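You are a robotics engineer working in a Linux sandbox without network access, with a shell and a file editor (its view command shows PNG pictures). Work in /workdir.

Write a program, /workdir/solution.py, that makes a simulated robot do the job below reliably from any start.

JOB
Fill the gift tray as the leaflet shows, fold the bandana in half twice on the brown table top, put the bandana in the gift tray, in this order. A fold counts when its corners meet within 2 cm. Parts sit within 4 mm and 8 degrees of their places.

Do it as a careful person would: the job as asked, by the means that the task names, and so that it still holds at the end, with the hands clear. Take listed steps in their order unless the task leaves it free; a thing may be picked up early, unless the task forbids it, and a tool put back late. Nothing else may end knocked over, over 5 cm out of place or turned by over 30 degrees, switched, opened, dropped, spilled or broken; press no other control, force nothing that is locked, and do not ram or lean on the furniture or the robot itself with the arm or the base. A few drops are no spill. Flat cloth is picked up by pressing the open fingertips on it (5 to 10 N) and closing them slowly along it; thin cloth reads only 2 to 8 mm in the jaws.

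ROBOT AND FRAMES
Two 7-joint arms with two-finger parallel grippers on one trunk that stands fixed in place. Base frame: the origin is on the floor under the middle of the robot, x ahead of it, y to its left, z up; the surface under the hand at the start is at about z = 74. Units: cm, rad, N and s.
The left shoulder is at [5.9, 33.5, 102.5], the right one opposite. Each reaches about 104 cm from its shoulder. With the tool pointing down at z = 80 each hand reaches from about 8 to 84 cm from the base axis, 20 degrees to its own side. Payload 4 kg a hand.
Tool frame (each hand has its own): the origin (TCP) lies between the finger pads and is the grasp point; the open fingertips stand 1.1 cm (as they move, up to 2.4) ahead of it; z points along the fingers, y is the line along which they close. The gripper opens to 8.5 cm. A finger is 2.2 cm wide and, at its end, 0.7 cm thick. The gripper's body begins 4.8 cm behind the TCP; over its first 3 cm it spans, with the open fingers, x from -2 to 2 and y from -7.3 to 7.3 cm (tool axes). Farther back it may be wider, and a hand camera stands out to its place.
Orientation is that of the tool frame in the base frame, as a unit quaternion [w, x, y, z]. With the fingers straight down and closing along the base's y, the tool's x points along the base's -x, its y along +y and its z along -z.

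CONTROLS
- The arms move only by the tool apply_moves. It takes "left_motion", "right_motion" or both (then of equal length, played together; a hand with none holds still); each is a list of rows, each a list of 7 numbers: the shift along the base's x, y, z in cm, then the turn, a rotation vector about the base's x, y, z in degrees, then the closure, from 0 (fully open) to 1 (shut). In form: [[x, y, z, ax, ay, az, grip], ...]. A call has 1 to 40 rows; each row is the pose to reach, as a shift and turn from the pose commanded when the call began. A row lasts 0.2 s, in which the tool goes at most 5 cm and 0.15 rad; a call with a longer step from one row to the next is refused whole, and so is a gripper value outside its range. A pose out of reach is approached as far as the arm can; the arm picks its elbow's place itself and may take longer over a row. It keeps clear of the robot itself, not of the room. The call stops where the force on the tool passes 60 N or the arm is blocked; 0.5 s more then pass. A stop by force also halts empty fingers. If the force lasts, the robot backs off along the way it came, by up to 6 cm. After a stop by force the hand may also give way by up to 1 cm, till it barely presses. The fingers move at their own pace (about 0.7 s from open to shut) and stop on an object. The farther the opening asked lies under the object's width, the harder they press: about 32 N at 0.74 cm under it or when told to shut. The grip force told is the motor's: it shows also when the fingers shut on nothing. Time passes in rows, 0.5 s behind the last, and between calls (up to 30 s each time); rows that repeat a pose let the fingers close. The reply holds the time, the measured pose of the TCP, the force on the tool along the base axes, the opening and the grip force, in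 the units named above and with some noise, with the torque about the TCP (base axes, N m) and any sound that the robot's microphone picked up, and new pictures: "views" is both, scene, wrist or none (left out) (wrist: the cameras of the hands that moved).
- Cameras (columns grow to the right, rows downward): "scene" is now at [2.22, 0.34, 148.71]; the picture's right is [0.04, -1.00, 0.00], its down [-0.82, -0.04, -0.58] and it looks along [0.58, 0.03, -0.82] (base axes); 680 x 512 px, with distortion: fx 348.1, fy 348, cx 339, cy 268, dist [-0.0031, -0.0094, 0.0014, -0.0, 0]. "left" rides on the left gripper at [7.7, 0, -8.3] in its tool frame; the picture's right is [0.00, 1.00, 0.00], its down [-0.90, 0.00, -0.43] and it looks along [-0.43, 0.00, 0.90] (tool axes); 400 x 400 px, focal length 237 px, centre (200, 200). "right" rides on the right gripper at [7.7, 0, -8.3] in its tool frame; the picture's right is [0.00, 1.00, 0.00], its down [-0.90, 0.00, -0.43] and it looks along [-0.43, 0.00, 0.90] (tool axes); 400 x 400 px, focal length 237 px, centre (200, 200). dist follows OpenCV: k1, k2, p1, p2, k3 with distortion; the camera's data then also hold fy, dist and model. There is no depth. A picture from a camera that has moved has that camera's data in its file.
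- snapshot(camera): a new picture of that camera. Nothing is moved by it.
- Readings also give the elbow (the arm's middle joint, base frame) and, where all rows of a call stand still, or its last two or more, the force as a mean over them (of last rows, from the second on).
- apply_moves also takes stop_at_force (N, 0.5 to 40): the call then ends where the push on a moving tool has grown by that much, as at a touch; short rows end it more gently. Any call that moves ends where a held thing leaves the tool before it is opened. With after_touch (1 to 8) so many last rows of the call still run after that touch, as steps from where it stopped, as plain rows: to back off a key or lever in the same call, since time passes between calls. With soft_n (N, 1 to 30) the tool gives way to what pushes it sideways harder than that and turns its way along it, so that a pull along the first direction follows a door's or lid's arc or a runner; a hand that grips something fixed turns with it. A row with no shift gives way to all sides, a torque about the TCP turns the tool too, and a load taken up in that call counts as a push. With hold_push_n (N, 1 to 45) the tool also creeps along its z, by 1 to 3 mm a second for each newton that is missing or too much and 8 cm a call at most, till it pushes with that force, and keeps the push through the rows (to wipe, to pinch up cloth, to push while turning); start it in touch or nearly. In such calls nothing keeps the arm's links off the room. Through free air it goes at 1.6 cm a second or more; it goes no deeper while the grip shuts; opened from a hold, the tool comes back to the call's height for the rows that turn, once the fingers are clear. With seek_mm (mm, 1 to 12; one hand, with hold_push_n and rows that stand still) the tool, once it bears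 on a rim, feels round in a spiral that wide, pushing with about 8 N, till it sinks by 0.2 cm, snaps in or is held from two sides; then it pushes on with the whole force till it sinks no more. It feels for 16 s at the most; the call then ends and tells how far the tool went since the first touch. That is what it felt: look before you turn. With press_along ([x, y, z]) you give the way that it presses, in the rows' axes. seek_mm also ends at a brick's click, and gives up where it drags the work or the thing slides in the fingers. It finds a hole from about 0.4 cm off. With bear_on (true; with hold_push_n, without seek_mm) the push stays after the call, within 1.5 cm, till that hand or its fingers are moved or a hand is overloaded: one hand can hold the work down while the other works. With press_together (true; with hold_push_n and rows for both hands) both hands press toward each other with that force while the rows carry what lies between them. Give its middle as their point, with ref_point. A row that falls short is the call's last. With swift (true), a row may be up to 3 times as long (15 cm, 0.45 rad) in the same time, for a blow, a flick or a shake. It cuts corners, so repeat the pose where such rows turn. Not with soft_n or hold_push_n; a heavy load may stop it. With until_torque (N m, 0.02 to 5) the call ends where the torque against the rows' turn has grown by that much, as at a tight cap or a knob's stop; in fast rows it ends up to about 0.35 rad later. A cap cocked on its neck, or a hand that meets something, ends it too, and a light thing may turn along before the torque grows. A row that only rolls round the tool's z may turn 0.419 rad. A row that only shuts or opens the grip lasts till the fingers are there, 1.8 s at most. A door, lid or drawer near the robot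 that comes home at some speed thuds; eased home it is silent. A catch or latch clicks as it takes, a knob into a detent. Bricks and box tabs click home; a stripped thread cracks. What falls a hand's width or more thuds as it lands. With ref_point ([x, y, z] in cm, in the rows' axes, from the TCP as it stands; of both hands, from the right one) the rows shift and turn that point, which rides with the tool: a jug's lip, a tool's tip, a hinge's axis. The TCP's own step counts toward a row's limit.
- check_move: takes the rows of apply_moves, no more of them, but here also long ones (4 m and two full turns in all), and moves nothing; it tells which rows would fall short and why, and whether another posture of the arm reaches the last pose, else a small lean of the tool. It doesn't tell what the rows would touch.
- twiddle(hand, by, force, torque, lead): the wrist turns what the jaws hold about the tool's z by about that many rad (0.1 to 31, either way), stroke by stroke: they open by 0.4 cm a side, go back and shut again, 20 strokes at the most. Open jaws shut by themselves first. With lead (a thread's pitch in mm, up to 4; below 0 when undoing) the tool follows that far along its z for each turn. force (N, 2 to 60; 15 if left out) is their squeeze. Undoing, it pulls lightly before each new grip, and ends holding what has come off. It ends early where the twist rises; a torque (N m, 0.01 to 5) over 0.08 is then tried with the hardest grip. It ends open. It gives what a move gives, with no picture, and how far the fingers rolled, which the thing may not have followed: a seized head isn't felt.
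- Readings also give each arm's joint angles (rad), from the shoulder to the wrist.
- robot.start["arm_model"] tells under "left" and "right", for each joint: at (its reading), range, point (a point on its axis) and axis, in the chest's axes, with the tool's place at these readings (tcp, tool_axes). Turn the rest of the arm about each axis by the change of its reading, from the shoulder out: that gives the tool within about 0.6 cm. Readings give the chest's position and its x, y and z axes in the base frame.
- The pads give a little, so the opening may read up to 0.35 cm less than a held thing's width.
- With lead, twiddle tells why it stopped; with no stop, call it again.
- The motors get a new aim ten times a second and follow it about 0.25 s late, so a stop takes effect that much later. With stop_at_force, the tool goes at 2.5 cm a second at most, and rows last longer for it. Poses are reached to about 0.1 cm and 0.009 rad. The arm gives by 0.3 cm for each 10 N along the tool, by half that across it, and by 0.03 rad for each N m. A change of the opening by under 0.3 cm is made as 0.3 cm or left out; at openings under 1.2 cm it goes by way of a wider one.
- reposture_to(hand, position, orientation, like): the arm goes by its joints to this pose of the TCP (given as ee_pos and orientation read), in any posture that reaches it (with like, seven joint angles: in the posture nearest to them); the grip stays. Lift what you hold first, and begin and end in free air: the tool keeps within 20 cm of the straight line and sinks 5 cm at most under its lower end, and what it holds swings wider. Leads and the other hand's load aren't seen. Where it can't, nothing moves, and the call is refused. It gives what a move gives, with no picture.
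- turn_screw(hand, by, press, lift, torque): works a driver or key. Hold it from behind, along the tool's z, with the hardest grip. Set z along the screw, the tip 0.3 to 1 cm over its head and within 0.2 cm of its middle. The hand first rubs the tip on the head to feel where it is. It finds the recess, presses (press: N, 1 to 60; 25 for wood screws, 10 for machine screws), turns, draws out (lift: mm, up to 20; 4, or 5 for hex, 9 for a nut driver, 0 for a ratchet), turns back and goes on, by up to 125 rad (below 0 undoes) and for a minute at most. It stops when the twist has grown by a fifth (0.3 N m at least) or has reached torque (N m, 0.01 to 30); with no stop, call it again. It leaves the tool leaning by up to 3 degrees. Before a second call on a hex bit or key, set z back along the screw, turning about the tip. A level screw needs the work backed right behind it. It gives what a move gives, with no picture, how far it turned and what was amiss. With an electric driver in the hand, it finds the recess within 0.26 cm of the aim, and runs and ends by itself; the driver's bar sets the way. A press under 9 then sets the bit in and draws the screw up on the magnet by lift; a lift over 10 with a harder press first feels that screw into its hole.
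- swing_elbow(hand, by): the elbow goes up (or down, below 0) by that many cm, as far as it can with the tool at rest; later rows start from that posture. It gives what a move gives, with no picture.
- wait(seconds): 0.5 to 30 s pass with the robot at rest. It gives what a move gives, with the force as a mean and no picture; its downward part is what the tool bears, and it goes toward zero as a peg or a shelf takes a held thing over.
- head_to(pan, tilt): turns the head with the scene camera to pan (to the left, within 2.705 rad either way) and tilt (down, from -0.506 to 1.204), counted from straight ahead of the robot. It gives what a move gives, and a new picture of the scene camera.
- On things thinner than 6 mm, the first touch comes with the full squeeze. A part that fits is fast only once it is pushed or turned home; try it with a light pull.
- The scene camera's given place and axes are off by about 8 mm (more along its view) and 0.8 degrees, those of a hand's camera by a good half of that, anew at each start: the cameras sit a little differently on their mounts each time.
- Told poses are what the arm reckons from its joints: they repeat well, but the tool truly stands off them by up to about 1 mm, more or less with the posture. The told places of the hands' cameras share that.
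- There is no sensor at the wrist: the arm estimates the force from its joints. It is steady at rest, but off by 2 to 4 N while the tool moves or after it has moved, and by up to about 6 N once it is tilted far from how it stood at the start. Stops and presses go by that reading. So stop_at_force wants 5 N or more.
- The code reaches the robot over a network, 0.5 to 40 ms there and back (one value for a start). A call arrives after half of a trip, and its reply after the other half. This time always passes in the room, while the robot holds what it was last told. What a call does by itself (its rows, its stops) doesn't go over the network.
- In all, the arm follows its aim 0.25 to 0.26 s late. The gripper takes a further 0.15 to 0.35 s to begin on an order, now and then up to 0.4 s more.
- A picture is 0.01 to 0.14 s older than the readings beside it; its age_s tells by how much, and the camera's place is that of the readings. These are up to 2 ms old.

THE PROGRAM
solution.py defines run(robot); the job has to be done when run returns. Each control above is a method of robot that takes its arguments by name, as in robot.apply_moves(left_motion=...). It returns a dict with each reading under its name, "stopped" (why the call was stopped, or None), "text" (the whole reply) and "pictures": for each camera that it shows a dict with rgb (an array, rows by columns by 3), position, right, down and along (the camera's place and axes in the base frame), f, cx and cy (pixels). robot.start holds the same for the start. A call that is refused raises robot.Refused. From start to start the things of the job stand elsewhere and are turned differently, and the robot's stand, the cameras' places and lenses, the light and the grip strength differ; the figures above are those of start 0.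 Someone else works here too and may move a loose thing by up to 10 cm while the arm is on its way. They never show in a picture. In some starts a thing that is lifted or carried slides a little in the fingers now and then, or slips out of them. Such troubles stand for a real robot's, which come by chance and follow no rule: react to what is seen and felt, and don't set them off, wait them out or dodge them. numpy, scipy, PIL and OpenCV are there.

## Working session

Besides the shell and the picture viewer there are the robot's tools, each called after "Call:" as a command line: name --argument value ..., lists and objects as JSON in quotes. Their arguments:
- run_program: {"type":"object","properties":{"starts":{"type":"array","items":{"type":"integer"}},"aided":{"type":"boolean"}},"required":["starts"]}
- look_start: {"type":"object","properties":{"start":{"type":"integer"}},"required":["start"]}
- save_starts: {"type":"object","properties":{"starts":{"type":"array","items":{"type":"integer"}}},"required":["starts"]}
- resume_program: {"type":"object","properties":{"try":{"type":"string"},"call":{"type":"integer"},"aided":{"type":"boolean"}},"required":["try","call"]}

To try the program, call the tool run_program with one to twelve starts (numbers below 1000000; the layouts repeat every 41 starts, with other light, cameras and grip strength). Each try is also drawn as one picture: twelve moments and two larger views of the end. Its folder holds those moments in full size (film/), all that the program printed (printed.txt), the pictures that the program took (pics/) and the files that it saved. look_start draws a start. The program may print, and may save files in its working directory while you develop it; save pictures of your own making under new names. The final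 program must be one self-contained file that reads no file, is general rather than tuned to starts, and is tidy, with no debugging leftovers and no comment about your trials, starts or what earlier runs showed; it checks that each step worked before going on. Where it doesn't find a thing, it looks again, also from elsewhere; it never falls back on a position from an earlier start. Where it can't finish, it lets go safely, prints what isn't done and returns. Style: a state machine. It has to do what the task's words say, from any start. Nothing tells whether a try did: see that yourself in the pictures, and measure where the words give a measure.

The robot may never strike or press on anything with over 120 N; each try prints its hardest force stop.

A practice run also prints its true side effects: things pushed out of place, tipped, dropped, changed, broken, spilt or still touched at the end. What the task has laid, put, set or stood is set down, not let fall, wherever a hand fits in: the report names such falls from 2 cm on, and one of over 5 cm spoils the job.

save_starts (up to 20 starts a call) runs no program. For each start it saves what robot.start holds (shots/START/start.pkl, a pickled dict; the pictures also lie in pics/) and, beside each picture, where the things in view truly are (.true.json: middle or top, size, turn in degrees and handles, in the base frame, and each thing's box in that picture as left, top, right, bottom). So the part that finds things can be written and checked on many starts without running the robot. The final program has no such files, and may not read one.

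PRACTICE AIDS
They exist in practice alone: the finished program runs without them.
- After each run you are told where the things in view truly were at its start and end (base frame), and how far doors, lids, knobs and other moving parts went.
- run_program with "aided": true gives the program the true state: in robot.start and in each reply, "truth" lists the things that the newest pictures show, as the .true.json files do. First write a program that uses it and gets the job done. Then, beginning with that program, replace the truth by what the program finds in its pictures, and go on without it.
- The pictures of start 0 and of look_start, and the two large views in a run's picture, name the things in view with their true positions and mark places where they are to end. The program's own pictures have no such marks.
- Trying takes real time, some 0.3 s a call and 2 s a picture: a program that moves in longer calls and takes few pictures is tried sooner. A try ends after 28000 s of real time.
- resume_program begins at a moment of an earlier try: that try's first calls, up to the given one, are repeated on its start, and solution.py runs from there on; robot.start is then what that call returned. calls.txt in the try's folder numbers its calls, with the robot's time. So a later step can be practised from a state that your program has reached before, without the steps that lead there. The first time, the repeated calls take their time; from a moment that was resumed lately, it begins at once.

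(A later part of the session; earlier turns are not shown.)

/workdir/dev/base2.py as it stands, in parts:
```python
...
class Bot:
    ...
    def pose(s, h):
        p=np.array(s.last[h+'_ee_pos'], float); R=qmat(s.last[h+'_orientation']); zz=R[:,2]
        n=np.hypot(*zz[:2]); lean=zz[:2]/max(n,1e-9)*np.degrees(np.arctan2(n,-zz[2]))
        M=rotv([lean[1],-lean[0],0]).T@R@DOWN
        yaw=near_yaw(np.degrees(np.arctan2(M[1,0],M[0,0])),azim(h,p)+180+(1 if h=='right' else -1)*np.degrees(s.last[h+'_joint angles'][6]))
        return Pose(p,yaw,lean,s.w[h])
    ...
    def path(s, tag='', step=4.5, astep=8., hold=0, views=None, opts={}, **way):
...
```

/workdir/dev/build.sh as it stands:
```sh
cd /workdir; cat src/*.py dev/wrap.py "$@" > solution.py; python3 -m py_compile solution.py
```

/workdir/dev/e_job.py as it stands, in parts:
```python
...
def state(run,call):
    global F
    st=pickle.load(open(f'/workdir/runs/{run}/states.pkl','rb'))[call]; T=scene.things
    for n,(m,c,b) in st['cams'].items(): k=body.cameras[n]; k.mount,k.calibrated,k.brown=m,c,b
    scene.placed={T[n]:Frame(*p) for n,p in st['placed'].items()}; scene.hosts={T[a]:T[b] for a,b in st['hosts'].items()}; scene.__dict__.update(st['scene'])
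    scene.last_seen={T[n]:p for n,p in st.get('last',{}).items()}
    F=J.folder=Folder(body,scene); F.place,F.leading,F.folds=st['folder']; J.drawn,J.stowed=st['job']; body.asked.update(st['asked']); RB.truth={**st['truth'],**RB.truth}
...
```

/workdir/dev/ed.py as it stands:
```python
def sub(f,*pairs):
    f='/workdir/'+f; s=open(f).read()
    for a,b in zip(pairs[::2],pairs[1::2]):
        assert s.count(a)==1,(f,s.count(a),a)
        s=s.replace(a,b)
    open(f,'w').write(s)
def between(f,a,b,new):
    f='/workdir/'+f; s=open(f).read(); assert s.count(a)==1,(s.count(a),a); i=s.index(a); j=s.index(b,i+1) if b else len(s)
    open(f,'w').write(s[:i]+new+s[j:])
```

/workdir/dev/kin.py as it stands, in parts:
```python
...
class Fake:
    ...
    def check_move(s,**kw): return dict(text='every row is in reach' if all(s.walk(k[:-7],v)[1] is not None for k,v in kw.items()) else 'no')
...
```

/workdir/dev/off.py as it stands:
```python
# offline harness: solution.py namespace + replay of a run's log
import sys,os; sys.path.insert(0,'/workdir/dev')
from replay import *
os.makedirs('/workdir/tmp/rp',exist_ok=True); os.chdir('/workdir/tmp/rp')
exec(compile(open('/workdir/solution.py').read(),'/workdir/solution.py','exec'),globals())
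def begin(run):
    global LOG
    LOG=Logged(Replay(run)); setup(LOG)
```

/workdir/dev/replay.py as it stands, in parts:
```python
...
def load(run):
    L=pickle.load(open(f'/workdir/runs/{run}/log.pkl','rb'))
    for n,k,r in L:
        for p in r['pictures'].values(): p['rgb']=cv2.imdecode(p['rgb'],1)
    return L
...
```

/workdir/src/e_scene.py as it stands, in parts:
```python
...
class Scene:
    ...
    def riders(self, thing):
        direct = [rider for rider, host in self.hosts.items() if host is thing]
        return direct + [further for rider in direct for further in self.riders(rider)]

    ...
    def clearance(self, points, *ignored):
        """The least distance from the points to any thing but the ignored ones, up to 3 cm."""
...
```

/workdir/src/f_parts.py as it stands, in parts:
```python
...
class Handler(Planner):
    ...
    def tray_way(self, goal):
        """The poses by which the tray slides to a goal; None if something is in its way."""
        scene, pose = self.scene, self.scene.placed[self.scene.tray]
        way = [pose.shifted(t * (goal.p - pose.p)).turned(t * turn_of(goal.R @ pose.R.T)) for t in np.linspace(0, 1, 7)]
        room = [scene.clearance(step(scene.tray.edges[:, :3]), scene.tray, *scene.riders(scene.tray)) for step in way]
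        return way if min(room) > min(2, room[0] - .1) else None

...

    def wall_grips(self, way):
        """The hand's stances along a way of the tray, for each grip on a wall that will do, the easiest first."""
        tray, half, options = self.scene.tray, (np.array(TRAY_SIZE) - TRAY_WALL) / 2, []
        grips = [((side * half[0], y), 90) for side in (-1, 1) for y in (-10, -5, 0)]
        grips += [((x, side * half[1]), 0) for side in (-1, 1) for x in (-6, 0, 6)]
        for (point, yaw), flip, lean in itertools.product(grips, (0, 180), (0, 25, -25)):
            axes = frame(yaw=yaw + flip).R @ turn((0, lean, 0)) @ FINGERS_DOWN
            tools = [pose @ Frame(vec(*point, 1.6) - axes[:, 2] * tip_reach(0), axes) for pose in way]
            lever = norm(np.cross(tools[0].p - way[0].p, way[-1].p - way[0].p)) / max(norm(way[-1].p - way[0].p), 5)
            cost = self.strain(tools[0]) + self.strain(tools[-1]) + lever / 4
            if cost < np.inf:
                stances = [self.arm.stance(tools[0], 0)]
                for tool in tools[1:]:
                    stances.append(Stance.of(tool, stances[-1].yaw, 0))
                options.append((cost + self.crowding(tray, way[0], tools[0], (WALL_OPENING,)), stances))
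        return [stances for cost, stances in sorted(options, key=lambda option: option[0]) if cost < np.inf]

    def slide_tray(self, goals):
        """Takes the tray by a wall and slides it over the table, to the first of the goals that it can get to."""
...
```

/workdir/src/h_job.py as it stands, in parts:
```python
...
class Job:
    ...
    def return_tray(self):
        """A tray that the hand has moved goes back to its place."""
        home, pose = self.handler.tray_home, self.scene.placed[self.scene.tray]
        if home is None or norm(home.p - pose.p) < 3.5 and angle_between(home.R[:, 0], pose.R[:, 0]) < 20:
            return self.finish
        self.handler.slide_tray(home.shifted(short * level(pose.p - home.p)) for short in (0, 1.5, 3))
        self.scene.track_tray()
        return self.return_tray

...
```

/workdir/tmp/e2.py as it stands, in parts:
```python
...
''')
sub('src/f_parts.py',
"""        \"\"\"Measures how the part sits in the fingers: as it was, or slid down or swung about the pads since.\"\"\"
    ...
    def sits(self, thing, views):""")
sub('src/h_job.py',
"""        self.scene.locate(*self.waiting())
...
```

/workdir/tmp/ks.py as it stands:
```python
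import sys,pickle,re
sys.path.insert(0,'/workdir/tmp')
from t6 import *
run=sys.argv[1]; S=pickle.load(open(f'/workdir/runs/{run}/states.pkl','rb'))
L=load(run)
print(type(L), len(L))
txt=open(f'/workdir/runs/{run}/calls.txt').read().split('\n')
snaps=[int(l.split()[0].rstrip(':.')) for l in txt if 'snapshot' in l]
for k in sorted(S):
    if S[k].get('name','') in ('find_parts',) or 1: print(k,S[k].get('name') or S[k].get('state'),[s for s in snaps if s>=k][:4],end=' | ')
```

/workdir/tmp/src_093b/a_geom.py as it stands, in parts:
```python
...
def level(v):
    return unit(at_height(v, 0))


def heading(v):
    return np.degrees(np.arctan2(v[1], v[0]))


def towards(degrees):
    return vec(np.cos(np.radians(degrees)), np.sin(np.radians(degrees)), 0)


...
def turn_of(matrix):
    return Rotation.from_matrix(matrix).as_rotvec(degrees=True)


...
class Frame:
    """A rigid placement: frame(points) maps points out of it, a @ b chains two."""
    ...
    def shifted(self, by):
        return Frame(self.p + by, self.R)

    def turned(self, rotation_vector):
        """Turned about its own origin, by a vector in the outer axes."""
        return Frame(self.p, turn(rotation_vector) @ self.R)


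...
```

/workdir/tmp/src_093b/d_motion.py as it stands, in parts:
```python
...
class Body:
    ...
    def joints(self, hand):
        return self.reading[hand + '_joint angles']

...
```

```bash
cd /workdir && sed -n 247,332p src/g_cloth.py; cat dev/wrap.py; cat dev/replay.py; cat dev/rep.sh
```

```text
        moved()  #D
        self.knead(crease, pushes, closing, np.linspace(crease.opening, 0, len(closing)))
        moved(crease)  #D

    def even(self, crease):
        """Whether each hand's picture shows that it has gathered as much cloth from one side as from the other."""
        line = frame(*crease.take[:4])
        return min(symmetry(self.body.view(hand), line @ frame(0, place, .2)) for hand, (place, _, _) in crease.hands.items()) > .8

    def holds(self, crease, least, most=9.):
        return all(least < self.body.width(hand) < most for hand in crease.hands)

    def let_go(self, crease, waypoint, opening, onward=0.):
        """Opens the fingers, and draws them off the crease the way that they lean."""
        tilt = np.radians(waypoint[4])
        lifted = waypoint + (0, 0, opening / 2 * abs(np.sin(tilt)), 0, 0)
        off = lifted + np.r_[(4 * np.sin(tilt) + onward) * towards(waypoint[3])[:2], 4 * np.cos(tilt), 0, 0]
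        self.body.go(crease.ways([lifted], opening))
        self.body.go(crease.ways([off, off + (0, 0, 8, 0, -waypoint[4])], opening), step=2.5)

    def lift_and_lay(self, crease, least):
        """Lifts what the fingers have pinched and lays it down. False if it wasn't held, and has been left as it was."""
        low = crease.take + (crease.lift[0] - crease.take) * 3.5 / (crease.lift[0] - crease.take)[2]
        self.carry(crease, [crease.take, low], 1.5, rest=1)
        print('  low', [self.body.width(hand) for hand in crease.hands])  #D
        if not self.holds(crease, least):
            self.carry(crease, [low, crease.take + (0, 0, .7, 0, 0)], 1.5)
            return False
        self.carry(crease, [low, *crease.lift, crease.lay[0]], 2, rest=3)
        probe('hang', crease.lay[0][3])  #D
        self.carry(crease, crease.lay, 1.5)
        probe('laid', crease.lay[-1][3])  #D
        return True

    def finish(self, crease, held, least, slack=0.):
        """Lays the fold if it is well held, or else strokes the pinch out again; then takes the left hand away."""
        if held and self.lift_and_lay(crease.spread(slack), least):
            self.let_go(crease.spread(slack), crease.lay[-1], 2.4)
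            self.leading, self.folds = crease.lay[-1][3], self.folds + 1
            self.place = at_height(crease.lay[-1], TABLE) - 6 * towards(self.leading)
        else:
            print('! undo', [self.body.width(hand) for hand in crease.hands])  #D
            self.knead(crease, dict.fromkeys(crease.hands, 8), [crease.take] * 6, np.linspace(0, crease.opening + .8, 6))
            self.let_go(crease, crease.take + (0, 0, 1, 0, 0), crease.opening + .8)
        self.scene.park('left')

    def press(self, point, push=0., shift=np.zeros(3), spin=0.):
        """Presses the shut fingers on the bandana at a point, and slides and turns them. False if the hand can't do that."""
        arm, now, hand = self.body.arms['right'], self.body.stance('right'), np.vstack(hand_points(0))
        yaws = sorted((arm.bearing(point) + yaw for yaw in (180, 135, 225, 90, 270)), key=lambda yaw: abs(yaw - now.yaw))
        for lean, yaw in itertools.product((0, 15, 30, 45), yaws):
            down = Stance.by_tips(point, yaw, lean * level(point + shift / 2 - arm.shoulder), 0)
            down = down.but(by=(point[2] - down.tool(hand)[:, 2].min()) * UP)
            end = Stance(down.p + shift, yaw + spin, down.lean, 0)
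            over, way = down.but(by=6 * UP), [down, arm.braced(down, push), arm.braced(end, push), end, end.but(by=6 * UP)]
            if (all(self.scene.clearance(stance.tool(hand)) > .3 and arm.span(stance.tool) < ARM_SPAN[1] for stance in (down, end))
                    and self.body.can_go('right', self.scene.way(now, over) + way)):
                self.scene.travel('right', over, CRUISE - 4)
                self.body.move('right', *way, step=1)
                return True
        return False

    def draw_smooth(self, outline):
        """Draws the open bandana by its right side toward the middle of the table: it trails, and its wrinkles even out."""
        line, (_, width) = outline.halving(180)
        tow, facing, draws = width / 2 - 2.5, heading(line.R[:, 1]), []
        start = line((0, tow, .1))
        square = np.array(list(itertools.product(*[np.linspace(-width / 2, width / 2, 7)] * 2, [1])))
        for course, length in itertools.product(range(-130, -59, 5), range(7, 35, 3)):
            trailing = course + 2 * np.degrees(np.arctan(np.tan(np.radians(facing - course) / 2) * np.exp(-length / tow)))
            shift = length * towards(course)
            end = frame(*(start + shift - tow * towards(trailing)), trailing)
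            overhang = max(self.scene.table[0, 0] - end(square)[:, 0].min(), 0)
            if self.scene.clearance(end(square)) > 2.9:
                cost = ((end.p[0] - 53) / 14) ** 2 + ((end.p[1] - 6) / 8) ** 2 + ((trailing + 90) / 12) ** 2 + overhang ** 2
                draws.append((cost, shift, trailing - facing, end.p))
        for _, shift, spin, self.place in sorted(draws, key=lambda draw: draw[0]):
            if self.press(start, 4, shift, spin):
                print('! draw', line.p[:2], round(facing), self.place[:2], round(facing + spin), self.body.stance('right').lean)  #D
                return
        raise Trouble('the bandana cannot be drawn smooth')

    def first_fold(self, outline, attempt):
        """Both hands take the middle line near its ends, and lay the bandana toward the robot."""
        line, width, slack = outline.middle_line(180, 8 * DOT_PITCH)
        place, opening = CLOTH_SIDE / 2 - 2 - slack / 2, (3.2, 5.7)[attempt % 2]


# ---- development only
import pickle, time, traceback, sys
np.set_printoptions(precision=2, suppress=True, linewidth=200)
NM={'gift tray':'tray','divider bar':'divider','velvet insert':'insert','hand cream pot':'pot','gold scarf ring':'gold ring','silver scarf ring':'silver ring','leaflet':'leaflet','bandana':'bandana',**{c+' miniature':c for c in POCKET_X}}
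class Logged:
    def __init__(s, robot):
        s.r=robot; s.log=[]; s.truth={}; s.start=robot.start; s.Refused=robot.Refused; s.n=0; s.f=open('calls.log','w'); s.keep('start',{},robot.start); s.t0=time.time()
    def keep(s,name,kw,rep):
        for t in rep.get('truth',[]):
            if 'top' not in t: s.truth[NM.get(t['name'],t['name'])]=t
        r=dict(rep); r['pictures']={k:{**p,'rgb':cv2.imencode('.png',np.asarray(p['rgb']))[1]} for k,p in rep.get('pictures',{}).items()}
        s.log.append((name,kw,r))
    def __getattr__(s,name):
        def call(**kw):
            rep=getattr(s.r,name)(**kw); s.keep(name,kw,rep); s.n+=1
            line=f"{s.n} {name[:5]} t{rep.get('time_s',0):.1f} r{time.time()-s.t0:.0f} "+' '.join(f'{k}={v}' for k,v in kw.items() if 'motion' not in k)
            for h in HANDS:
                if h+'_motion' in kw and h+'_ee_pos' in rep: line+=f" {h[0]}[{len(kw[h+'_motion'])}] {np.array(rep[h+'_ee_pos'])} F{rep[h+'_force']} w{rep[h+'_gripper_width']} g{rep[h+'_grasp_force']} q{np.round(rep[h+'_joint angles'],1)[[2,5,6]]}"
            if name=='reposture_to': line=line[:30]+str(np.array(rep[kw['hand']+'_joint angles']))
            s.f.write(line+' '+str(rep.get('stopped') or '')[:90]+'\n'); s.f.flush()
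            return rep
        return call
class Tee:
    def __init__(s,f): s.f=f; s.o=sys.stdout
    def write(s,t): s.f.write(t)
    def flush(s): s.f.flush()
def compare(scene,truth):
    for t,p in scene.placed.items():
        if t.name in truth and t.name!='leaflet':
            u=truth[t.name]; per=360/len(t.spins)
            print('  err',t.name,(p.p[:2]-u['centre'][:2]),round((heading(p.R[:,0])-u['yaw']+per/2)%per-per/2,1) if per>20 else '')
def audit():
    T=LOG.truth
    try:
        fr=lambda n: frame(*T[n]['centre'],T[n]['yaw']); out=[]
        for n in PARTS:
            s=SEATS[n]; H={'divider':1.8,'insert':3.3,'pot':1.6,'gold ring':.7,'silver ring':.7}.get(n,2.5)
            host=frame(*T[s.host]['centre'][:2],TABLE+(.4 if s.host=='insert' else 0),T[s.host]['yaw']); e=(host@s.pose).inv(T[n]['centre'])-H*UP
            if norm(e)>.15 or n=='insert': out.append(n+' '+' '.join('%.2f'%x for x in e))
        c=np.array(T['bandana']['own_corners']); b=frame(*T['tray']['centre'][:2],TABLE,T['tray']['yaw']).inv(T['bandana']['centre'])
        print('! END',*out,'| cloth %.1f'%norm(c[:,None]-c[None],axis=2).max(),'at',fm(b[:2]-(0,BED_Y)),'top',T['bandana']['top_z'],'real %d'%(time.time()-LOG.t0))
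    except KeyError: pass
_run=globals().get('run')
def run(robot):
    global LOG
    LOG=Logged(robot); out=sys.stdout; sys.stdout=Tee(LOG.f); end='ok'
    try: (globals().get('exp') or _run)(LOG)
    except Exception: end=traceback.format_exc().strip().split('\n')[-1][-200:]; traceback.print_exc(file=sys.stdout)
    finally:
        audit()
        sys.stdout=out; pickle.dump(LOG.log,open('log.pkl','wb')); LOG.f.close()
        print(end[:100]); print('\n'.join(l for l in open('calls.log').read().split('\n') if l.startswith('! END') or l.startswith('! GAVE'))[-400:])
P={}
STATES={}
def keep_state(job,name):
    sc,F=job.scene,job.folder
    if F is None: return
    STATES[LOG.n]=dict(name=name,placed={t.name:(p.p,p.R) for t,p in sc.placed.items()},hosts={t.name:h.name for t,h in sc.hosts.items()},cams={n:(c.mount,c.calibrated,c.brown) for n,c in job.body.cameras.items()},
        scene={k:getattr(sc,k) for k in ('table','cloth_outline','cloth_middle','table_spots','home') if hasattr(sc,k)},last={t.name:p for t,p in sc.last_seen.items()},folder=(F.place,F.leading,F.folds),job=(job.drawn,job.stowed),asked=dict(job.body.asked),truth=dict(LOG.truth)) if LOG.n not in STATES else STATES[LOG.n]
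    pickle.dump(STATES,open('states.pkl','wb'))
def fm(v): return ' '.join('%.1f'%x for x in v)
def probe(tag,crease=0):
    """truth of the bandana's corners: along the heading from them to the cloth's middle"""
    if 'truth' not in LOG.start and 'bandana' not in LOG.truth: return
    LOG.snapshot(camera='scene' if tag=='hang' else 'right'); t=LOG.truth['bandana']; c=np.array(t['own_corners']); d=norm(c[:,None]-c[None],axis=2)
    order=np.argsort(c[:,2]); w=[[r for _,_,r in LOG.log if 'left_gripper_width' in r][-1][h+'_gripper_width'] for h in HANDS]
    if d.max()>20:
        pairs=sorted([(d[i,j],i,j) for i in range(4) for j in range(i)])[:2]
        print('!',tag,'pairs',*['%.1f(%s)'%(x,fm(c[i]-c[j])) for x,i,j in pairs],'top',t['top_z'],*[x for x in w if x<2])
    else: q=(c-c.mean(0))@frame(yaw=crease+180).R; print('!',tag,'%.1f'%d.max(),'al',fm(q[:,0]),'sd',fm(q[:,1]),*(['z',fm(q[:,2])] if np.ptp(q[:,2])>.6 else []),'top',t['top_z'],*[x for x in w if x<2])
def moved(crease=None):
    global BEFORE
    if 'truth' not in LOG.start and 'bandana' not in LOG.truth: return
    LOG.snapshot(camera='right'); c=np.array(LOG.truth['bandana']['own_corners'])
    if crease is None: BEFORE=c; return
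    r=[r for _,_,r in LOG.log if 'left_gripper_width' in r][-1]; w,x,y,z=r['right_orientation']; R=Rotation.from_quat([x,y,z,w]).as_matrix(); d=towards(crease.take[3])
    a,b=(BEFORE-crease.take[:3])@d,(c-crease.take[:3])@d
    print('! pinch at',fm(a),'in',fm(np.abs(a)-np.abs(b)),'tilt %.2f'%np.degrees(R[:,2]@d),'w',*[r[h+'_gripper_width'] for h in crease.hands])
import sys,os,pickle,cv2,numpy as np
class Done(Exception): pass
def load(run):
    L=pickle.load(open(f'/workdir/runs/{run}/log.pkl','rb'))
    for n,k,r in L:
        for p in r['pictures'].values(): p['rgb']=cv2.imdecode(p['rgb'],1)
    return L
class Replay:
    class Refused(Exception): pass
    def __init__(s,run): s.L=load(run); s.start=s.L[0][2]; s.i=0
    def __getattr__(s,name):
        def call(**kw):
            s.i+=1
            while s.i<len(s.L) and s.L[s.i][0]!=name and name=='snapshot': s.i+=1
            if s.i>=len(s.L): raise Done()
            if s.L[s.i][0]!=name: s.i-=1
            return s.L[s.i][2]
        return call
if __name__=='__main__':
    os.makedirs('/workdir/tmp/rp',exist_ok=True); os.chdir('/workdir/tmp/rp')
    G={}; exec(compile(open('/workdir/solution.py').read(),'/workdir/solution.py','exec'),G)
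    for r in sys.argv[1:]:
        G['run'](Replay(r)); print('==',r); print(''.join(l for l in open('calls.log') if not l[0].isdigit()))
# anomalies and probes of runs
for d in /workdir/runs/$1*; do echo "== $(basename $d) $(grep -E '^[0-9]+ ' $d/calls.log | tail -1 | cut -d' ' -f1-4)"; grep '^!' $d/calls.log | grep -vE '^! (sym|crease|draw|pinch at|hang|laid|seen0)' | cut -c3-130; done
```

```bash
cd /workdir && cat tmp/u1.py; echo ------; cat tmp/u2.py; echo -----; tail -60 runs/129_start241/printed.txt | cut -c1-220; python3 tmp/ks.py 129_start241 | tail -20
```

```text
import sys; sys.path.insert(0,'/workdir/tmp')
from t6 import *
run=sys.argv[1]; L=load(run); S=pickle.load(open(f'/workdir/runs/{run}/states.pkl','rb')); T=make_things(); st=S[14]
placed={T[n]:Frame(*p) for n,p in st['placed'].items()}
print(placed[T['tray']].p)
ims=[overlay(view(L,i,st),placed,[T['tray']],1) for i in (6,8,10,12,14)]
cv2.imwrite('/workdir/tmp/m.png',np.vstack([np.hstack(ims[:3]),np.hstack(ims[3:]+[ims[0]*0])]))
------
import sys; sys.path.insert(0,'/workdir/tmp')
from t6 import *
np.set_printoptions(precision=1,suppress=True,linewidth=150)
for run,first in (('129_start233',206),('129_start235',0),('129_start241',0)):
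    L=load(run)
    idx=[i for i,(n,k,r) in enumerate(L) if n=='check_move']
    i=first or idx[1]
    print(run,i,L[i][2]['text'][:100]); print(np.array(L[i][1]['right_motion']))
    j=max(k for k in range(i) if 'right_joint angles' in L[k][2]); print(L[j][2]['right_joint angles'],L[j][2]['right_ee_pos'])
    j=min(k for k in range(i,len(L)) if L[k][0]=='apply_moves'); print(L[j][2]['right_joint angles'], L[j+1][2].get('right_joint angles'))
print(L[0][2]['arm_model']['right']['range'])
-----
ok
! GAVE UP putting the tray back
! END insert 0.12 0.05 -0.00 | cloth 0.5 at 0.0 -0.3 top 76.6 real 1639
<class 'list'> 309
14 find_parts [14, 17, 21, 24] | 22 seat_part [24, 28, 37, 40] | 35 check_part [37, 40, 42, 46] | 37 next_part [37, 40, 42, 46] | 40 take_part [40, 42, 46, 49] | 47 seat_part [49, 56, 58, 62] | 55 check_part [56, 58, 62, 65] | 56 next_part [56, 58, 62, 65] | 63 seat_part [65, 67, 73, 75] | 72 check_part [73, 75, 79, 82] | 73 next_part [73, 75, 79, 82] | 80 seat_part [82, 84, 90, 92] | 89 check_part [90, 92, 96, 99] | 90 next_part [90, 92, 96, 99] | 97 seat_part [99, 101, 107, 109] | 106 check_part [107, 109, 113, 116] | 107 next_part [107, 109, 113, 116] | 114 seat_part [116, 118, 124, 126] | 123 check_part [124, 126, 130, 133] | 124 next_part [124, 126, 130, 133] | 131 seat_part [133, 135, 141, 143] | 140 check_part [141, 143, 147, 150] | 141 next_part [141, 143, 147, 150] | 148 seat_part [150, 152, 158, 160] | 157 check_part [158, 160, 164, 167] | 158 next_part [158, 160, 164, 167] | 165 seat_part [167, 169, 175, 177] | 174 check_part [175, 177, 179, 180] | 175 next_part [175, 177, 179, 180] | 177 check_bandana [177, 179, 180, 184] | 180 draw_bandana [180, 184, 185, 188] | 182 check_bandana [184, 185, 188, 190] | 185 fold_once [185, 188, 190, 192] | 203 check_bandana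 [205, 206, 210, 212] | 206 fold_again [206, 210, 212, 214] | 223 check_bandana [227, 228, 230, 233] | 228 turn_tray [228, 230, 233, 241] | 239 turn_tray [241, 244, 246, 248] | 241 stow_bandana [241, 244, 246, 248] | 255 check_bandana [257, 258, 264, 265] | 258 smooth_bandana [258, 264, 265, 270] | 262 check_bandana [264, 265, 270, 275] | 265 smooth_bandana [265, 270, 275, 280] | 270 return_tray [270, 275, 280, 285] | 275 return_tray [275, 280, 285, 290] | 280 return_tray [280, 285, 290, 295] | 285 return_tray [285, 290, 295, 300] | 290 return_tray [290, 295, 300, 305] | 295 return_tray [295, 300, 305] | 300 return_tray [300, 305] | 305 return_tray [305] | 
```

```bash
cd /workdir && sh dev/build.sh dev/e_job.py && cat > tmp/v1.py <<'E'
import sys; sys.path.insert(0,'/workdir/dev')
from off import *
run='129_start241'
begin(run); state(run,270)
L=LOG.r.L
body.reading=[r for n,k,r in L[:271] if 'right_joint angles' in r][-1]
H=J.handler
S=pickle.load(open(f'/workdir/runs/{run}/states.pkl','rb'))
home=Frame(*S[228]['placed']['tray']); pose=scene.placed[scene.tray]
print(home.p,heading(home.R[:,0]),pose.p,heading(pose.R[:,0]), scene.placed[scene.leaflet].p, heading(scene.placed[scene.leaflet].R[:,0]))
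for short in (0,1.5,3):
    goal=home.shifted(short*level(pose.p-home.p))
    way=[pose.shifted(t * (goal.p - pose.p)).turned(t * turn_of(goal.R @ pose.R.T)) for t in np.linspace(0, 1, 7)]
    print([round(scene.clearance(step(scene.tray.edges[:, :3]), scene.tray, *scene.riders(scene.tray)),2) for step in way])
    w=H.tray_way(goal); print(w is not None, w and len(H.wall_grips(w)))
E
python3 tmp/v1.py; grep '^! slid' runs/129_start241/calls.log; grep -h 'slid \[' runs/12[0-9]*/calls.log runs/11*/calls.log | head -40
```

```text
! slid [ 56.68 -38.13] -1 [ 56.68 -38.13] 74 [-0.08  0.24]
! slid [ 57.76 -45.71] 7 [ 53.76 -45.71] 67 [-0.14 -0.09]
! slid [ 54.04 -45.85] 66 [ 56.26 -45.77] 7 [ 0.12 -0.11]
! slid [ 57.99 -37.97] 36 [ 57.99 -37.97] 81 [0.01 0.11]
! slid [ 58.2  -37.89] 80 [ 57.99 -37.97] 36 [-0.1   0.05]
! slid [ 58.24 -48.54] 6 [ 58.24 -48.54] -69 [ 0.19 -0.13]
! slid [ 58.07 -48.54] -68 [ 58.24 -48.54] 6 [0.11 0.01]
! slid [ 66.35 -36.81] -18 [ 62.35 -36.81] -18 [-0.29  0.21]
! slid [ 71.84 -50.74] -75 [ 58.06 -48.31] -75 [0.16 0.02]
! slid [ 58.76 -48.44] -75 [ 58.76 -48.44] -90 [0.23 0.  ]
! slid [ 58.93 -48.29] -89 [ 71.84 -50.74] -75 [ 0. -0.]
! slid [ 63.56 -60.7 ] 166 [ 59.06 -55.34] 166 [-0.16  0.02]
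! slid [ 65.02 -44.92] -168 [ 60.1  -44.05] -168 [0.07 0.09]
! slid [ 60.46 -44.43] -168 [ 65.02 -44.92] -168 [-0.07 -0.09]
! slid [ 51.09 -41.38] 1 [ 51.09 -41.38] -74 [ 0. -0.]
! slid [ 50.88 -41.42] -73 [ 51.09 -41.38] 1 [-0.34 -0.12]
! slid [ 64.61 -49.05] 10 [ 64.61 -49.05] -65 [-0.19  0.12]
! slid [ 64.68 -49.15] -64 [ 64.61 -49.05] 10 [-0.12  0.1 ]
! slid [ 56.79 -54.42] -54 [ 56.79 -54.42] -69 [-0.03 -0.25]
! slid [ 56.68 -38.13] -1 [ 56.68 -38.13] 74 [-0.08  0.24]
! slid [ 57.88 -42.75] 151 [ 57.88 -42.75] 166 [ 0.23 -0.03]
! slid [ 61.82 -55.95] -19 [ 61.82 -55.95] -94 [ 0.16 -0.17]
! slid [ 61.62 -55.85] -94 [ 61.82 -55.95] -19 [-0.11  0.02]
! slid [ 47.62 -36.38] -3 [ 47.62 -36.38] 72 [0.05 0.34]
! slid [ 47.74 -36.19] 72 [ 47.62 -36.38] -3 [0.25 0.24]
! slid [ 70.24 -56.02] -68 [ 55.24 -56.02] -68 [0.22 0.13]
! slid [ 55.99 -56.1 ] -68 [ 55.99 -56.1 ] -83 [0.11 0.01]
! slid [ 56.13 -56.14] -82 [ 70.24 -56.02] -68 [-0.09  0.06]
! slid [ 71.41 -57.24] -89 [ 55.65 -54.46] -89 [0.16 0.  ]
! slid [ 56.15 -54.9 ] -89 [ 71.41 -57.24] -89 [-0.25  0.24]
! slid [ 58.76 -38.55] -56 [ 58.76 -38.55] -71 [0. 0.]
! slid [ 62.41 -49.05] -25 [ 62.41 -49.05] -55 [-0.05 -0.36]
! slid [ 62.07 -48.9 ] -54 [ 62.41 -49.05] -25 [0.03 0.11]
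! slid [ 68.41 -52.21] 162 [ 61.52 -50.99] 162 [-0.23  0.12]Traceback (most recent call last):
  File "/workdir/tmp/v1.py", line 5, in <module>
    L=LOG.r.L
      ^^^
NameError: name 'LOG' is not defined
```

```bash
cd /workdir && sed -i '1,2d' tmp/v1.py && sed -i "1i exec(open('/workdir/dev/off.py').read())" tmp/v1.py && python3 tmp/v1.py
```

```text
[ 56.64 -38.19  73.9 ] -1.270570876155487 [ 57.05 -38.08  73.89] 72.97544020638288 [ 78.  -32.5  74. ] -100.0
[3.0, np.float64(2.52), np.float64(1.79), np.float64(1.88), np.float64(2.79), 3.0, 3.0]
False None
[3.0, np.float64(2.3), np.float64(1.33), np.float64(1.19), np.float64(1.88), 3.0, 3.0]
False None
[3.0, np.float64(2.07), np.float64(0.88), np.float64(0.51), np.float64(0.98), np.float64(2.22), 3.0]
False None
```

```bash
cd /workdir && cat > tmp/ed1.py <<'E'
import sys; sys.path.insert(0,'/workdir/dev')
from ed import *
sub('src/f_parts.py','''    def wall_grips(self, way):''','''    def homeward_poses(self, share):
        """Poses of the tray that lie this share of the way back to its first place, or a little aside from there."""
        pose, home = self.scene.placed[self.scene.tray], self.tray_home
        goal = pose.shifted(share * (home.p - pose.p)).turned(share * turn_of(home.R @ pose.R.T))
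        return [goal] + [goal.shifted(length * towards(angle)) for length in (1.2, 2.7) for angle in range(0, 360, 45)]

    def wall_grips(self, way):''')
sub('src/h_job.py','''self.handler.slide_tray(home.shifted(short * level(pose.p - home.p)) for short in (0, 1.5, 3))''','''self.handler.slide_tray(self.handler.homeward_poses(.5 if self.attempt % 2 else 1))''')
E
python3 tmp/ed1.py; sh dev/build.sh dev/e_job.py; cat >> tmp/v1.py <<'E'
H.tray_home=home
for g in H.homeward_poses(1):
    w=H.tray_way(g); print(g.p-home.p, w is not None, w and len(H.wall_grips(w)))
E
python3 tmp/v1.py | tail -17
cat > tmp/queue.txt <<'E'
[print('!',rows,RB.check_move(right_motion=[[0,0,0,0,0,a,0] for a in rows])['text'][:160].replace('\n',' ')) for rows in ([-100,-200],[-100,160],[-200],[160],[-90,-170,170,100],[-90,-170,-190,-260],[-179],[179],[-179,179],[-100,-200,-290])]; print('!',body.joints('right'))
E
```

```text
[0. 0. 0.] False None
[1.2 0.  0. ] False None
[0.85 0.85 0.  ] False None
[0.  1.2 0. ] False None
[-0.85  0.85  0.  ] True 44
[-1.2  0.   0. ] True 44
[-0.85 -0.85  0.  ] True 44
[ 0.  -1.2  0. ] False None
[ 0.85 -0.85  0.  ] False None
[2.7 0.  0. ] False None
[1.91 1.91 0.  ] False None
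[0.  2.7 0. ] False None
[-1.91  1.91  0.  ] True 44
[-2.7  0.   0. ] True 44
[-1.91 -1.91  0.  ] True 44
[ 0.  -2.7  0. ] False None
[ 1.91 -1.91  0.  ] False None
```

Call:
resume_program --try "129_start233" --call 0 --aided true

```text
refused: call: 1 to 677 in that try
```

Call:
resume_program --try "129_start233" --call 1 --aided true

```text
start 233: the program ran to its end; ended at 8 s after 10 calls; force stops 0; side effects: none; picture: runs/130_start233/film.png
truly, at the start (base frame, cm): gift tray middle [60.9, -59.2, 75.5], turned 15.0 degrees; divider bar middle [65.5, -20.8, 75.8], turned -94.0 degrees; velvet insert middle [57.9, -20.5, 77.3], turned -85.0 degrees; yellow miniature middle [71.6, -23.2, 76.5], turned -43.0 degrees; green miniature middle [72.9, -16.8, 76.5], turned -63.0 degrees; blue miniature middle [41.6, -27.0, 76.5], turned 179.0 degrees; pink miniature middle [71.8, -34.1, 76.5], turned 1.0 degrees; hand cream pot middle [56.0, -35.0, 75.6], turned -75.0 degrees; gold scarf ring middle [44.1, -21.5, 74.7], turned 140.0 degrees; silver scarf ring middle [50.2, -25.8, 74.7], turned 91.0 degrees; bandana middle [54.0, 12.0, 74.2], its own corners [[36.5, 26.8, 74.2], [38.8, -4.9, 74.1], [71.3, -3.5, 74.3], [69.5, 29.5, 74.1]], 94% lying open; brown table top top [70.5, -18.0, 74.0], turned -90.0 degrees; gift tray top [61.9, -62.9, 74.4], turned 15.0 degrees
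truly, at the end (base frame, cm): gift tray middle [60.9, -59.2, 75.5], turned 15.0 degrees; divider bar middle [65.5, -20.8, 75.8], turned -94.0 degrees; velvet insert middle [57.9, -20.5, 77.3], turned -85.0 degrees; yellow miniature middle [71.6, -23.2, 76.5], turned -43.0 degrees; green miniature middle [72.9, -16.8, 76.5], turned -63.0 degrees; blue miniature middle [41.6, -27.0, 76.5], turned 179.0 degrees; pink miniature middle [71.8, -34.1, 76.5], turned 1.0 degrees; hand cream pot middle [56.0, -35.0, 75.6], turned -75.0 degrees; gold scarf ring middle [44.1, -21.5, 74.7], turned 140.0 degrees; silver scarf ring middle [50.2, -25.8, 74.7], turned 91.0 degrees; bandana middle [54.0, 12.0, 74.2], its own corners [[36.5, 26.8, 74.2], [38.8, -4.9, 74.1], [71.3, -3.5, 74.3], [69.5, 29.5, 74.1]], 94% lying open; brown table top top [70.5, -18.0, 74.0], turned -90.0 degrees; gift tray top [61.9, -62.9, 74.4], turned 15.0 degrees
ok
! END divider 14.38 28.97 -0.40 insert 7.12 27.30 -0.40 yellow 12.08 13.41 -2.60 green 2.72 15.27 -2.60 blue 7.05 -16.80 -2.60 pink 13.66 12.66 -2.60 pot 9.53 -3.16 -2.60 gold ring -8.60 -13.83 -4.20 silver ring -3.78 -8.13 -5.70 | cloth 46.1 at 11.8 74.5 top 76.0 real 9
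```

```bash
cd /workdir && grep '^!' runs/130_start233/calls.log | cut -c1-260
```

```text
! job [print('!',rows,RB.check_move(right_motion=[[0,0,0,0,0,a,0] for a in rows])['text'][:160].replace('\n',' ')) for rows in ([-100,-200],[-100,160],[-200],[160],[-90,-170,170,100],[-90,-170,-190,-260],[-179],[179],[-179,179],[-100,-200,-290])]; print('!',bo
! [-100, -200] right hand would fall short: row 1, 2 (row 1: joint 6, 7 at its end (1 is at the shoulder); short by 0.1 cm and 0.524 rad; another posture of the arm reaches th
! [-100, 160] right hand would fall short: row 1, 2 (row 1: joint 6, 7 at its end (1 is at the shoulder); short by 0.1 cm and 0.524 rad; another posture of the arm reaches th
! [-200] right hand would fall short: row 1 (row 1: joint 6, 7 at its end (1 is at the shoulder); short by 0.1 cm and 2.269 rad; another posture of the arm reaches the l
! [160] every row is in reach
! [-90, -170, 170, 100] right hand would fall short: row 1, 2, 3 (row 1: joint 6, 7 at its end (1 is at the shoulder); short by 0.1 cm and 0.349 rad; another posture of the arm reaches
! [-90, -170, -190, -260] right hand would fall short: row 1, 2, 3, 4 (row 1: joint 6, 7 at its end (1 is at the shoulder); short by 0.1 cm and 0.349 rad; another posture of the arm reac
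! [-179] right hand would fall short: row 1 (row 1: joint 6, 7 at its end (1 is at the shoulder); short by 0.1 cm and 1.902 rad; another posture of the arm reaches the l
! [179] every row is in reach
! [-179, 179] right hand would fall short: row 1, 2 (row 1: joint 6, 7 at its end (1 is at the shoulder); short by 0.1 cm and 1.902 rad; another posture of the arm reaches th
! [-100, -200, -290] right hand would fall short: row 1, 2, 3 (row 1: joint 6, 7 at its end (1 is at the shoulder); short by 0.1 cm and 0.524 rad; another posture of the arm reaches
! [0.431, 0.377, 0.873, 1.616, -0.298, 1.288, -2.649]
! END divider 14.38 28.97 -0.40 insert 7.12 27.30 -0.40 yellow 12.08 13.41 -2.60 green 2.72 15.27 -2.60 blue 7.05 -16.80 -2.60 pink 13.66 12.66 -2.60 pot 9.53 -3.16 -2.60 gold ring -8.60 -13.83 -4.20 silver ring -3.78 -8.13 -5.70 | cloth 46.1 at 11.8 74.5 top 
```

```bash
cd /workdir && cat > tmp/queue.txt <<'E'
[print('!',rows,RB.check_move(right_motion=[[0,0,0,0,0,a,0] for a in rows])['text'][:160].replace('\n',' ')) for rows in ([100,200],[100,-160],[200],[-160],[90,170,-170,-100],[90,170,190,260],[179,-179],[179,181])]; print('!',body.joints('right'))
E
```

```text
(no output)
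```

Call:
resume_program --try "129_start233" --call 1 --aided true

```text
start 233: the program ran to its end; ended at 8 s after 8 calls; force stops 0; side effects: none; picture: runs/131_start233/film.png
truly, at the start (base frame, cm): gift tray middle [60.9, -59.2, 75.5], turned 15.0 degrees; divider bar middle [65.5, -20.8, 75.8], turned -94.0 degrees; velvet insert middle [57.9, -20.5, 77.3], turned -85.0 degrees; yellow miniature middle [71.6, -23.2, 76.5], turned -43.0 degrees; green miniature middle [72.9, -16.8, 76.5], turned -63.0 degrees; blue miniature middle [41.6, -27.0, 76.5], turned 179.0 degrees; pink miniature middle [71.8, -34.1, 76.5], turned 1.0 degrees; hand cream pot middle [56.0, -35.0, 75.6], turned -75.0 degrees; gold scarf ring middle [44.1, -21.5, 74.7], turned 140.0 degrees; silver scarf ring middle [50.2, -25.8, 74.7], turned 91.0 degrees; bandana middle [54.0, 12.0, 74.2], its own corners [[36.5, 26.8, 74.2], [38.8, -4.9, 74.1], [71.3, -3.5, 74.3], [69.5, 29.5, 74.1]], 94% lying open; brown table top top [70.5, -18.0, 74.0], turned -90.0 degrees; gift tray top [61.9, -62.9, 74.4], turned 15.0 degrees
truly, at the end (base frame, cm): gift tray middle [60.9, -59.2, 75.5], turned 15.0 degrees; divider bar middle [65.5, -20.8, 75.8], turned -94.0 degrees; velvet insert middle [57.9, -20.5, 77.3], turned -85.0 degrees; yellow miniature middle [71.6, -23.2, 76.5], turned -43.0 degrees; green miniature middle [72.9, -16.8, 76.5], turned -63.0 degrees; blue miniature middle [41.6, -27.0, 76.5], turned 179.0 degrees; pink miniature middle [71.8, -34.1, 76.5], turned 1.0 degrees; hand cream pot middle [56.0, -35.0, 75.6], turned -75.0 degrees; gold scarf ring middle [44.1, -21.5, 74.7], turned 140.0 degrees; silver scarf ring middle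 [50.2, -25.8, 74.7], turned 91.0 degrees; bandana middle [54.0, 12.0, 74.2], its own corners [[36.5, 26.8, 74.2], [38.8, -4.9, 74.1], [71.3, -3.5, 74.3], [69.5, 29.5, 74.1]], 94% lying open; brown table top top [70.5, -18.0, 74.0], turned -90.0 degrees; gift tray top [61.9, -62.9, 74.4], turned 15.0 degrees
ok
! END divider 14.38 28.97 -0.40 insert 7.12 27.30 -0.40 yellow 12.08 13.41 -2.60 green 2.72 15.27 -2.60 blue 7.05 -16.80 -2.60 pink 13.66 12.66 -2.60 pot 9.53 -3.16 -2.60 gold ring -8.60 -13.83 -4.20 silver ring -3.78 -8.13 -5.70 | cloth 46.1 at 11.8 74.5 top 76.0 real 9
```

```bash
cd /workdir && grep '^!' runs/131_start233/calls.log | cut -c1-260; python3 tmp/u2.py | head -30
```

```text
! job [print('!',rows,RB.check_move(right_motion=[[0,0,0,0,0,a,0] for a in rows])['text'][:160].replace('\n',' ')) for rows in ([100,200],[100,-160],[200],[-160],[90,170,-170,-100],[90,170,190,260],[179,-179],[179,181])]; print('!',body.joints('right'))
! [100, 200] every row is in reach
! [100, -160] right hand would fall short: row 2 (row 2: joint 6, 7 at its end (1 is at the shoulder); short by 0.2 cm and 1.571 rad; another posture of the arm reaches the l
! [200] every row is in reach
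! [-160] right hand would fall short: row 1 (row 1: joint 6, 7 at its end (1 is at the shoulder); short by 0.1 cm and 1.571 rad; another posture of the arm reaches the l
! [90, 170, -170, -100] right hand would fall short: row 3, 4 (row 3: joint 6, 7 at its end (1 is at the shoulder); short by 0.2 cm and 1.745 rad; another posture of the arm reaches th
! [90, 170, 190, 260] every row is in reach
! [179, -179] right hand would fall short: row 2 (row 2: joint 6, 7 at its end (1 is at the shoulder); short by 0.1 cm and 1.902 rad; another posture of the arm reaches the l
! [179, 181] every row is in reach
! [0.431, 0.377, 0.873, 1.616, -0.298, 1.288, -2.649]
! END divider 14.38 28.97 -0.40 insert 7.12 27.30 -0.40 yellow 12.08 13.41 -2.60 green 2.72 15.27 -2.60 blue 7.05 -16.80 -2.60 pink 13.66 12.66 -2.60 pot 9.53 -3.16 -2.60 gold ring -8.60 -13.83 -4.20 silver ring -3.78 -8.13 -5.70 | cloth 46.1 at 11.8 74.5 top 
129_start233 206 right hand would fall short: row 5, 6, 7, 10 (row 5: joint 7 at its end (1 is at the shoulder); shor
[[  -3.5   -5.3   -8.6   50.2    9.5 -171.2    0.3]
 [  -3.5   -5.3  -13.2   50.2    9.5 -171.2    0.3]
 [  -3.5   -5.3  -13.2   50.2    9.5 -171.2    0.3]
 [  -3.5   -5.3  -13.2   50.2    9.5 -171.2    0.3]
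 [  -1.5    2.7  -16.2   50.2    9.5 -171.2    0.3]
 [  -1.7    2.7  -20.8   50.2    9.5 -171.2    1. ]
 [  -1.7    2.7   -4.7   50.2    9.5 -171.2    1. ]
 [ -10.6   18.2   -5.   -47.5  -51.9  158.     1. ]
 [ -10.6   10.2   -8.   -47.5  -51.9  158.     1. ]
 [ -10.6   -2.6  -20.3  -47.5  -51.9  158.     1. ]]
[0.635, 0.714, -0.019, 1.056, 0.009, 1.201, -0.649] [56.71, 5.5, 97.63]
[0.635, 0.714, -0.019, 1.056, 0.009, 1.199, -0.651] [0.635, 0.714, -0.019, 1.056, 0.009, 1.199, -0.651]
129_start235 234 right hand would fall short: row 8 (row 8: the arm would meet the other arm; short by 14.7 cm and 3.
[[  -6.8   -8.    -9.    39.2   -0.6 -175.1    0.3]
 [  -6.8   -8.   -13.6   39.2   -0.6 -175.1    0.3]
 [  -6.8   -8.   -13.6   39.2   -0.6 -175.1    0.3]
 [  -6.8   -8.   -13.6   39.2   -0.6 -175.1    0.3]
 [  -4.8    0.   -16.6   39.2   -0.6 -175.1    0.3]
 [  -5.     0.   -21.1   39.2   -0.6 -175.1    1. ]
 [  -5.     0.    -5.    39.2   -0.6 -175.1    1. ]
 [ -14.1   23.6   -5.3  -36.6  -43.5  164.5    1. ]
 [ -14.    15.6   -8.3  -36.6  -43.5  164.5    1. ]
 [ -13.9    2.9  -20.6  -36.6  -43.5  164.5    1. ]]
[0.597, 0.942, -0.023, 0.574, 0.026, 1.627, -0.611] [59.92, 3.99, 97.99]
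[0.391, 0.616, -0.461, 1.648, 0.77, 0.785, 1.48] [0.557, 0.836, -0.401, 1.578, 1.035, 0.71, 1.566]
129_start241 207 every row is in reach
[[  -6.9   -7.9   -9.    38.9   -0.3 -175.3    0.3]
 [  -6.9   -7.9  -13.6   38.9   -0.3 -175.3    0.3]
 [  -6.9   -7.9  -13.6   38.9   -0.3 -175.3    0.3]
```

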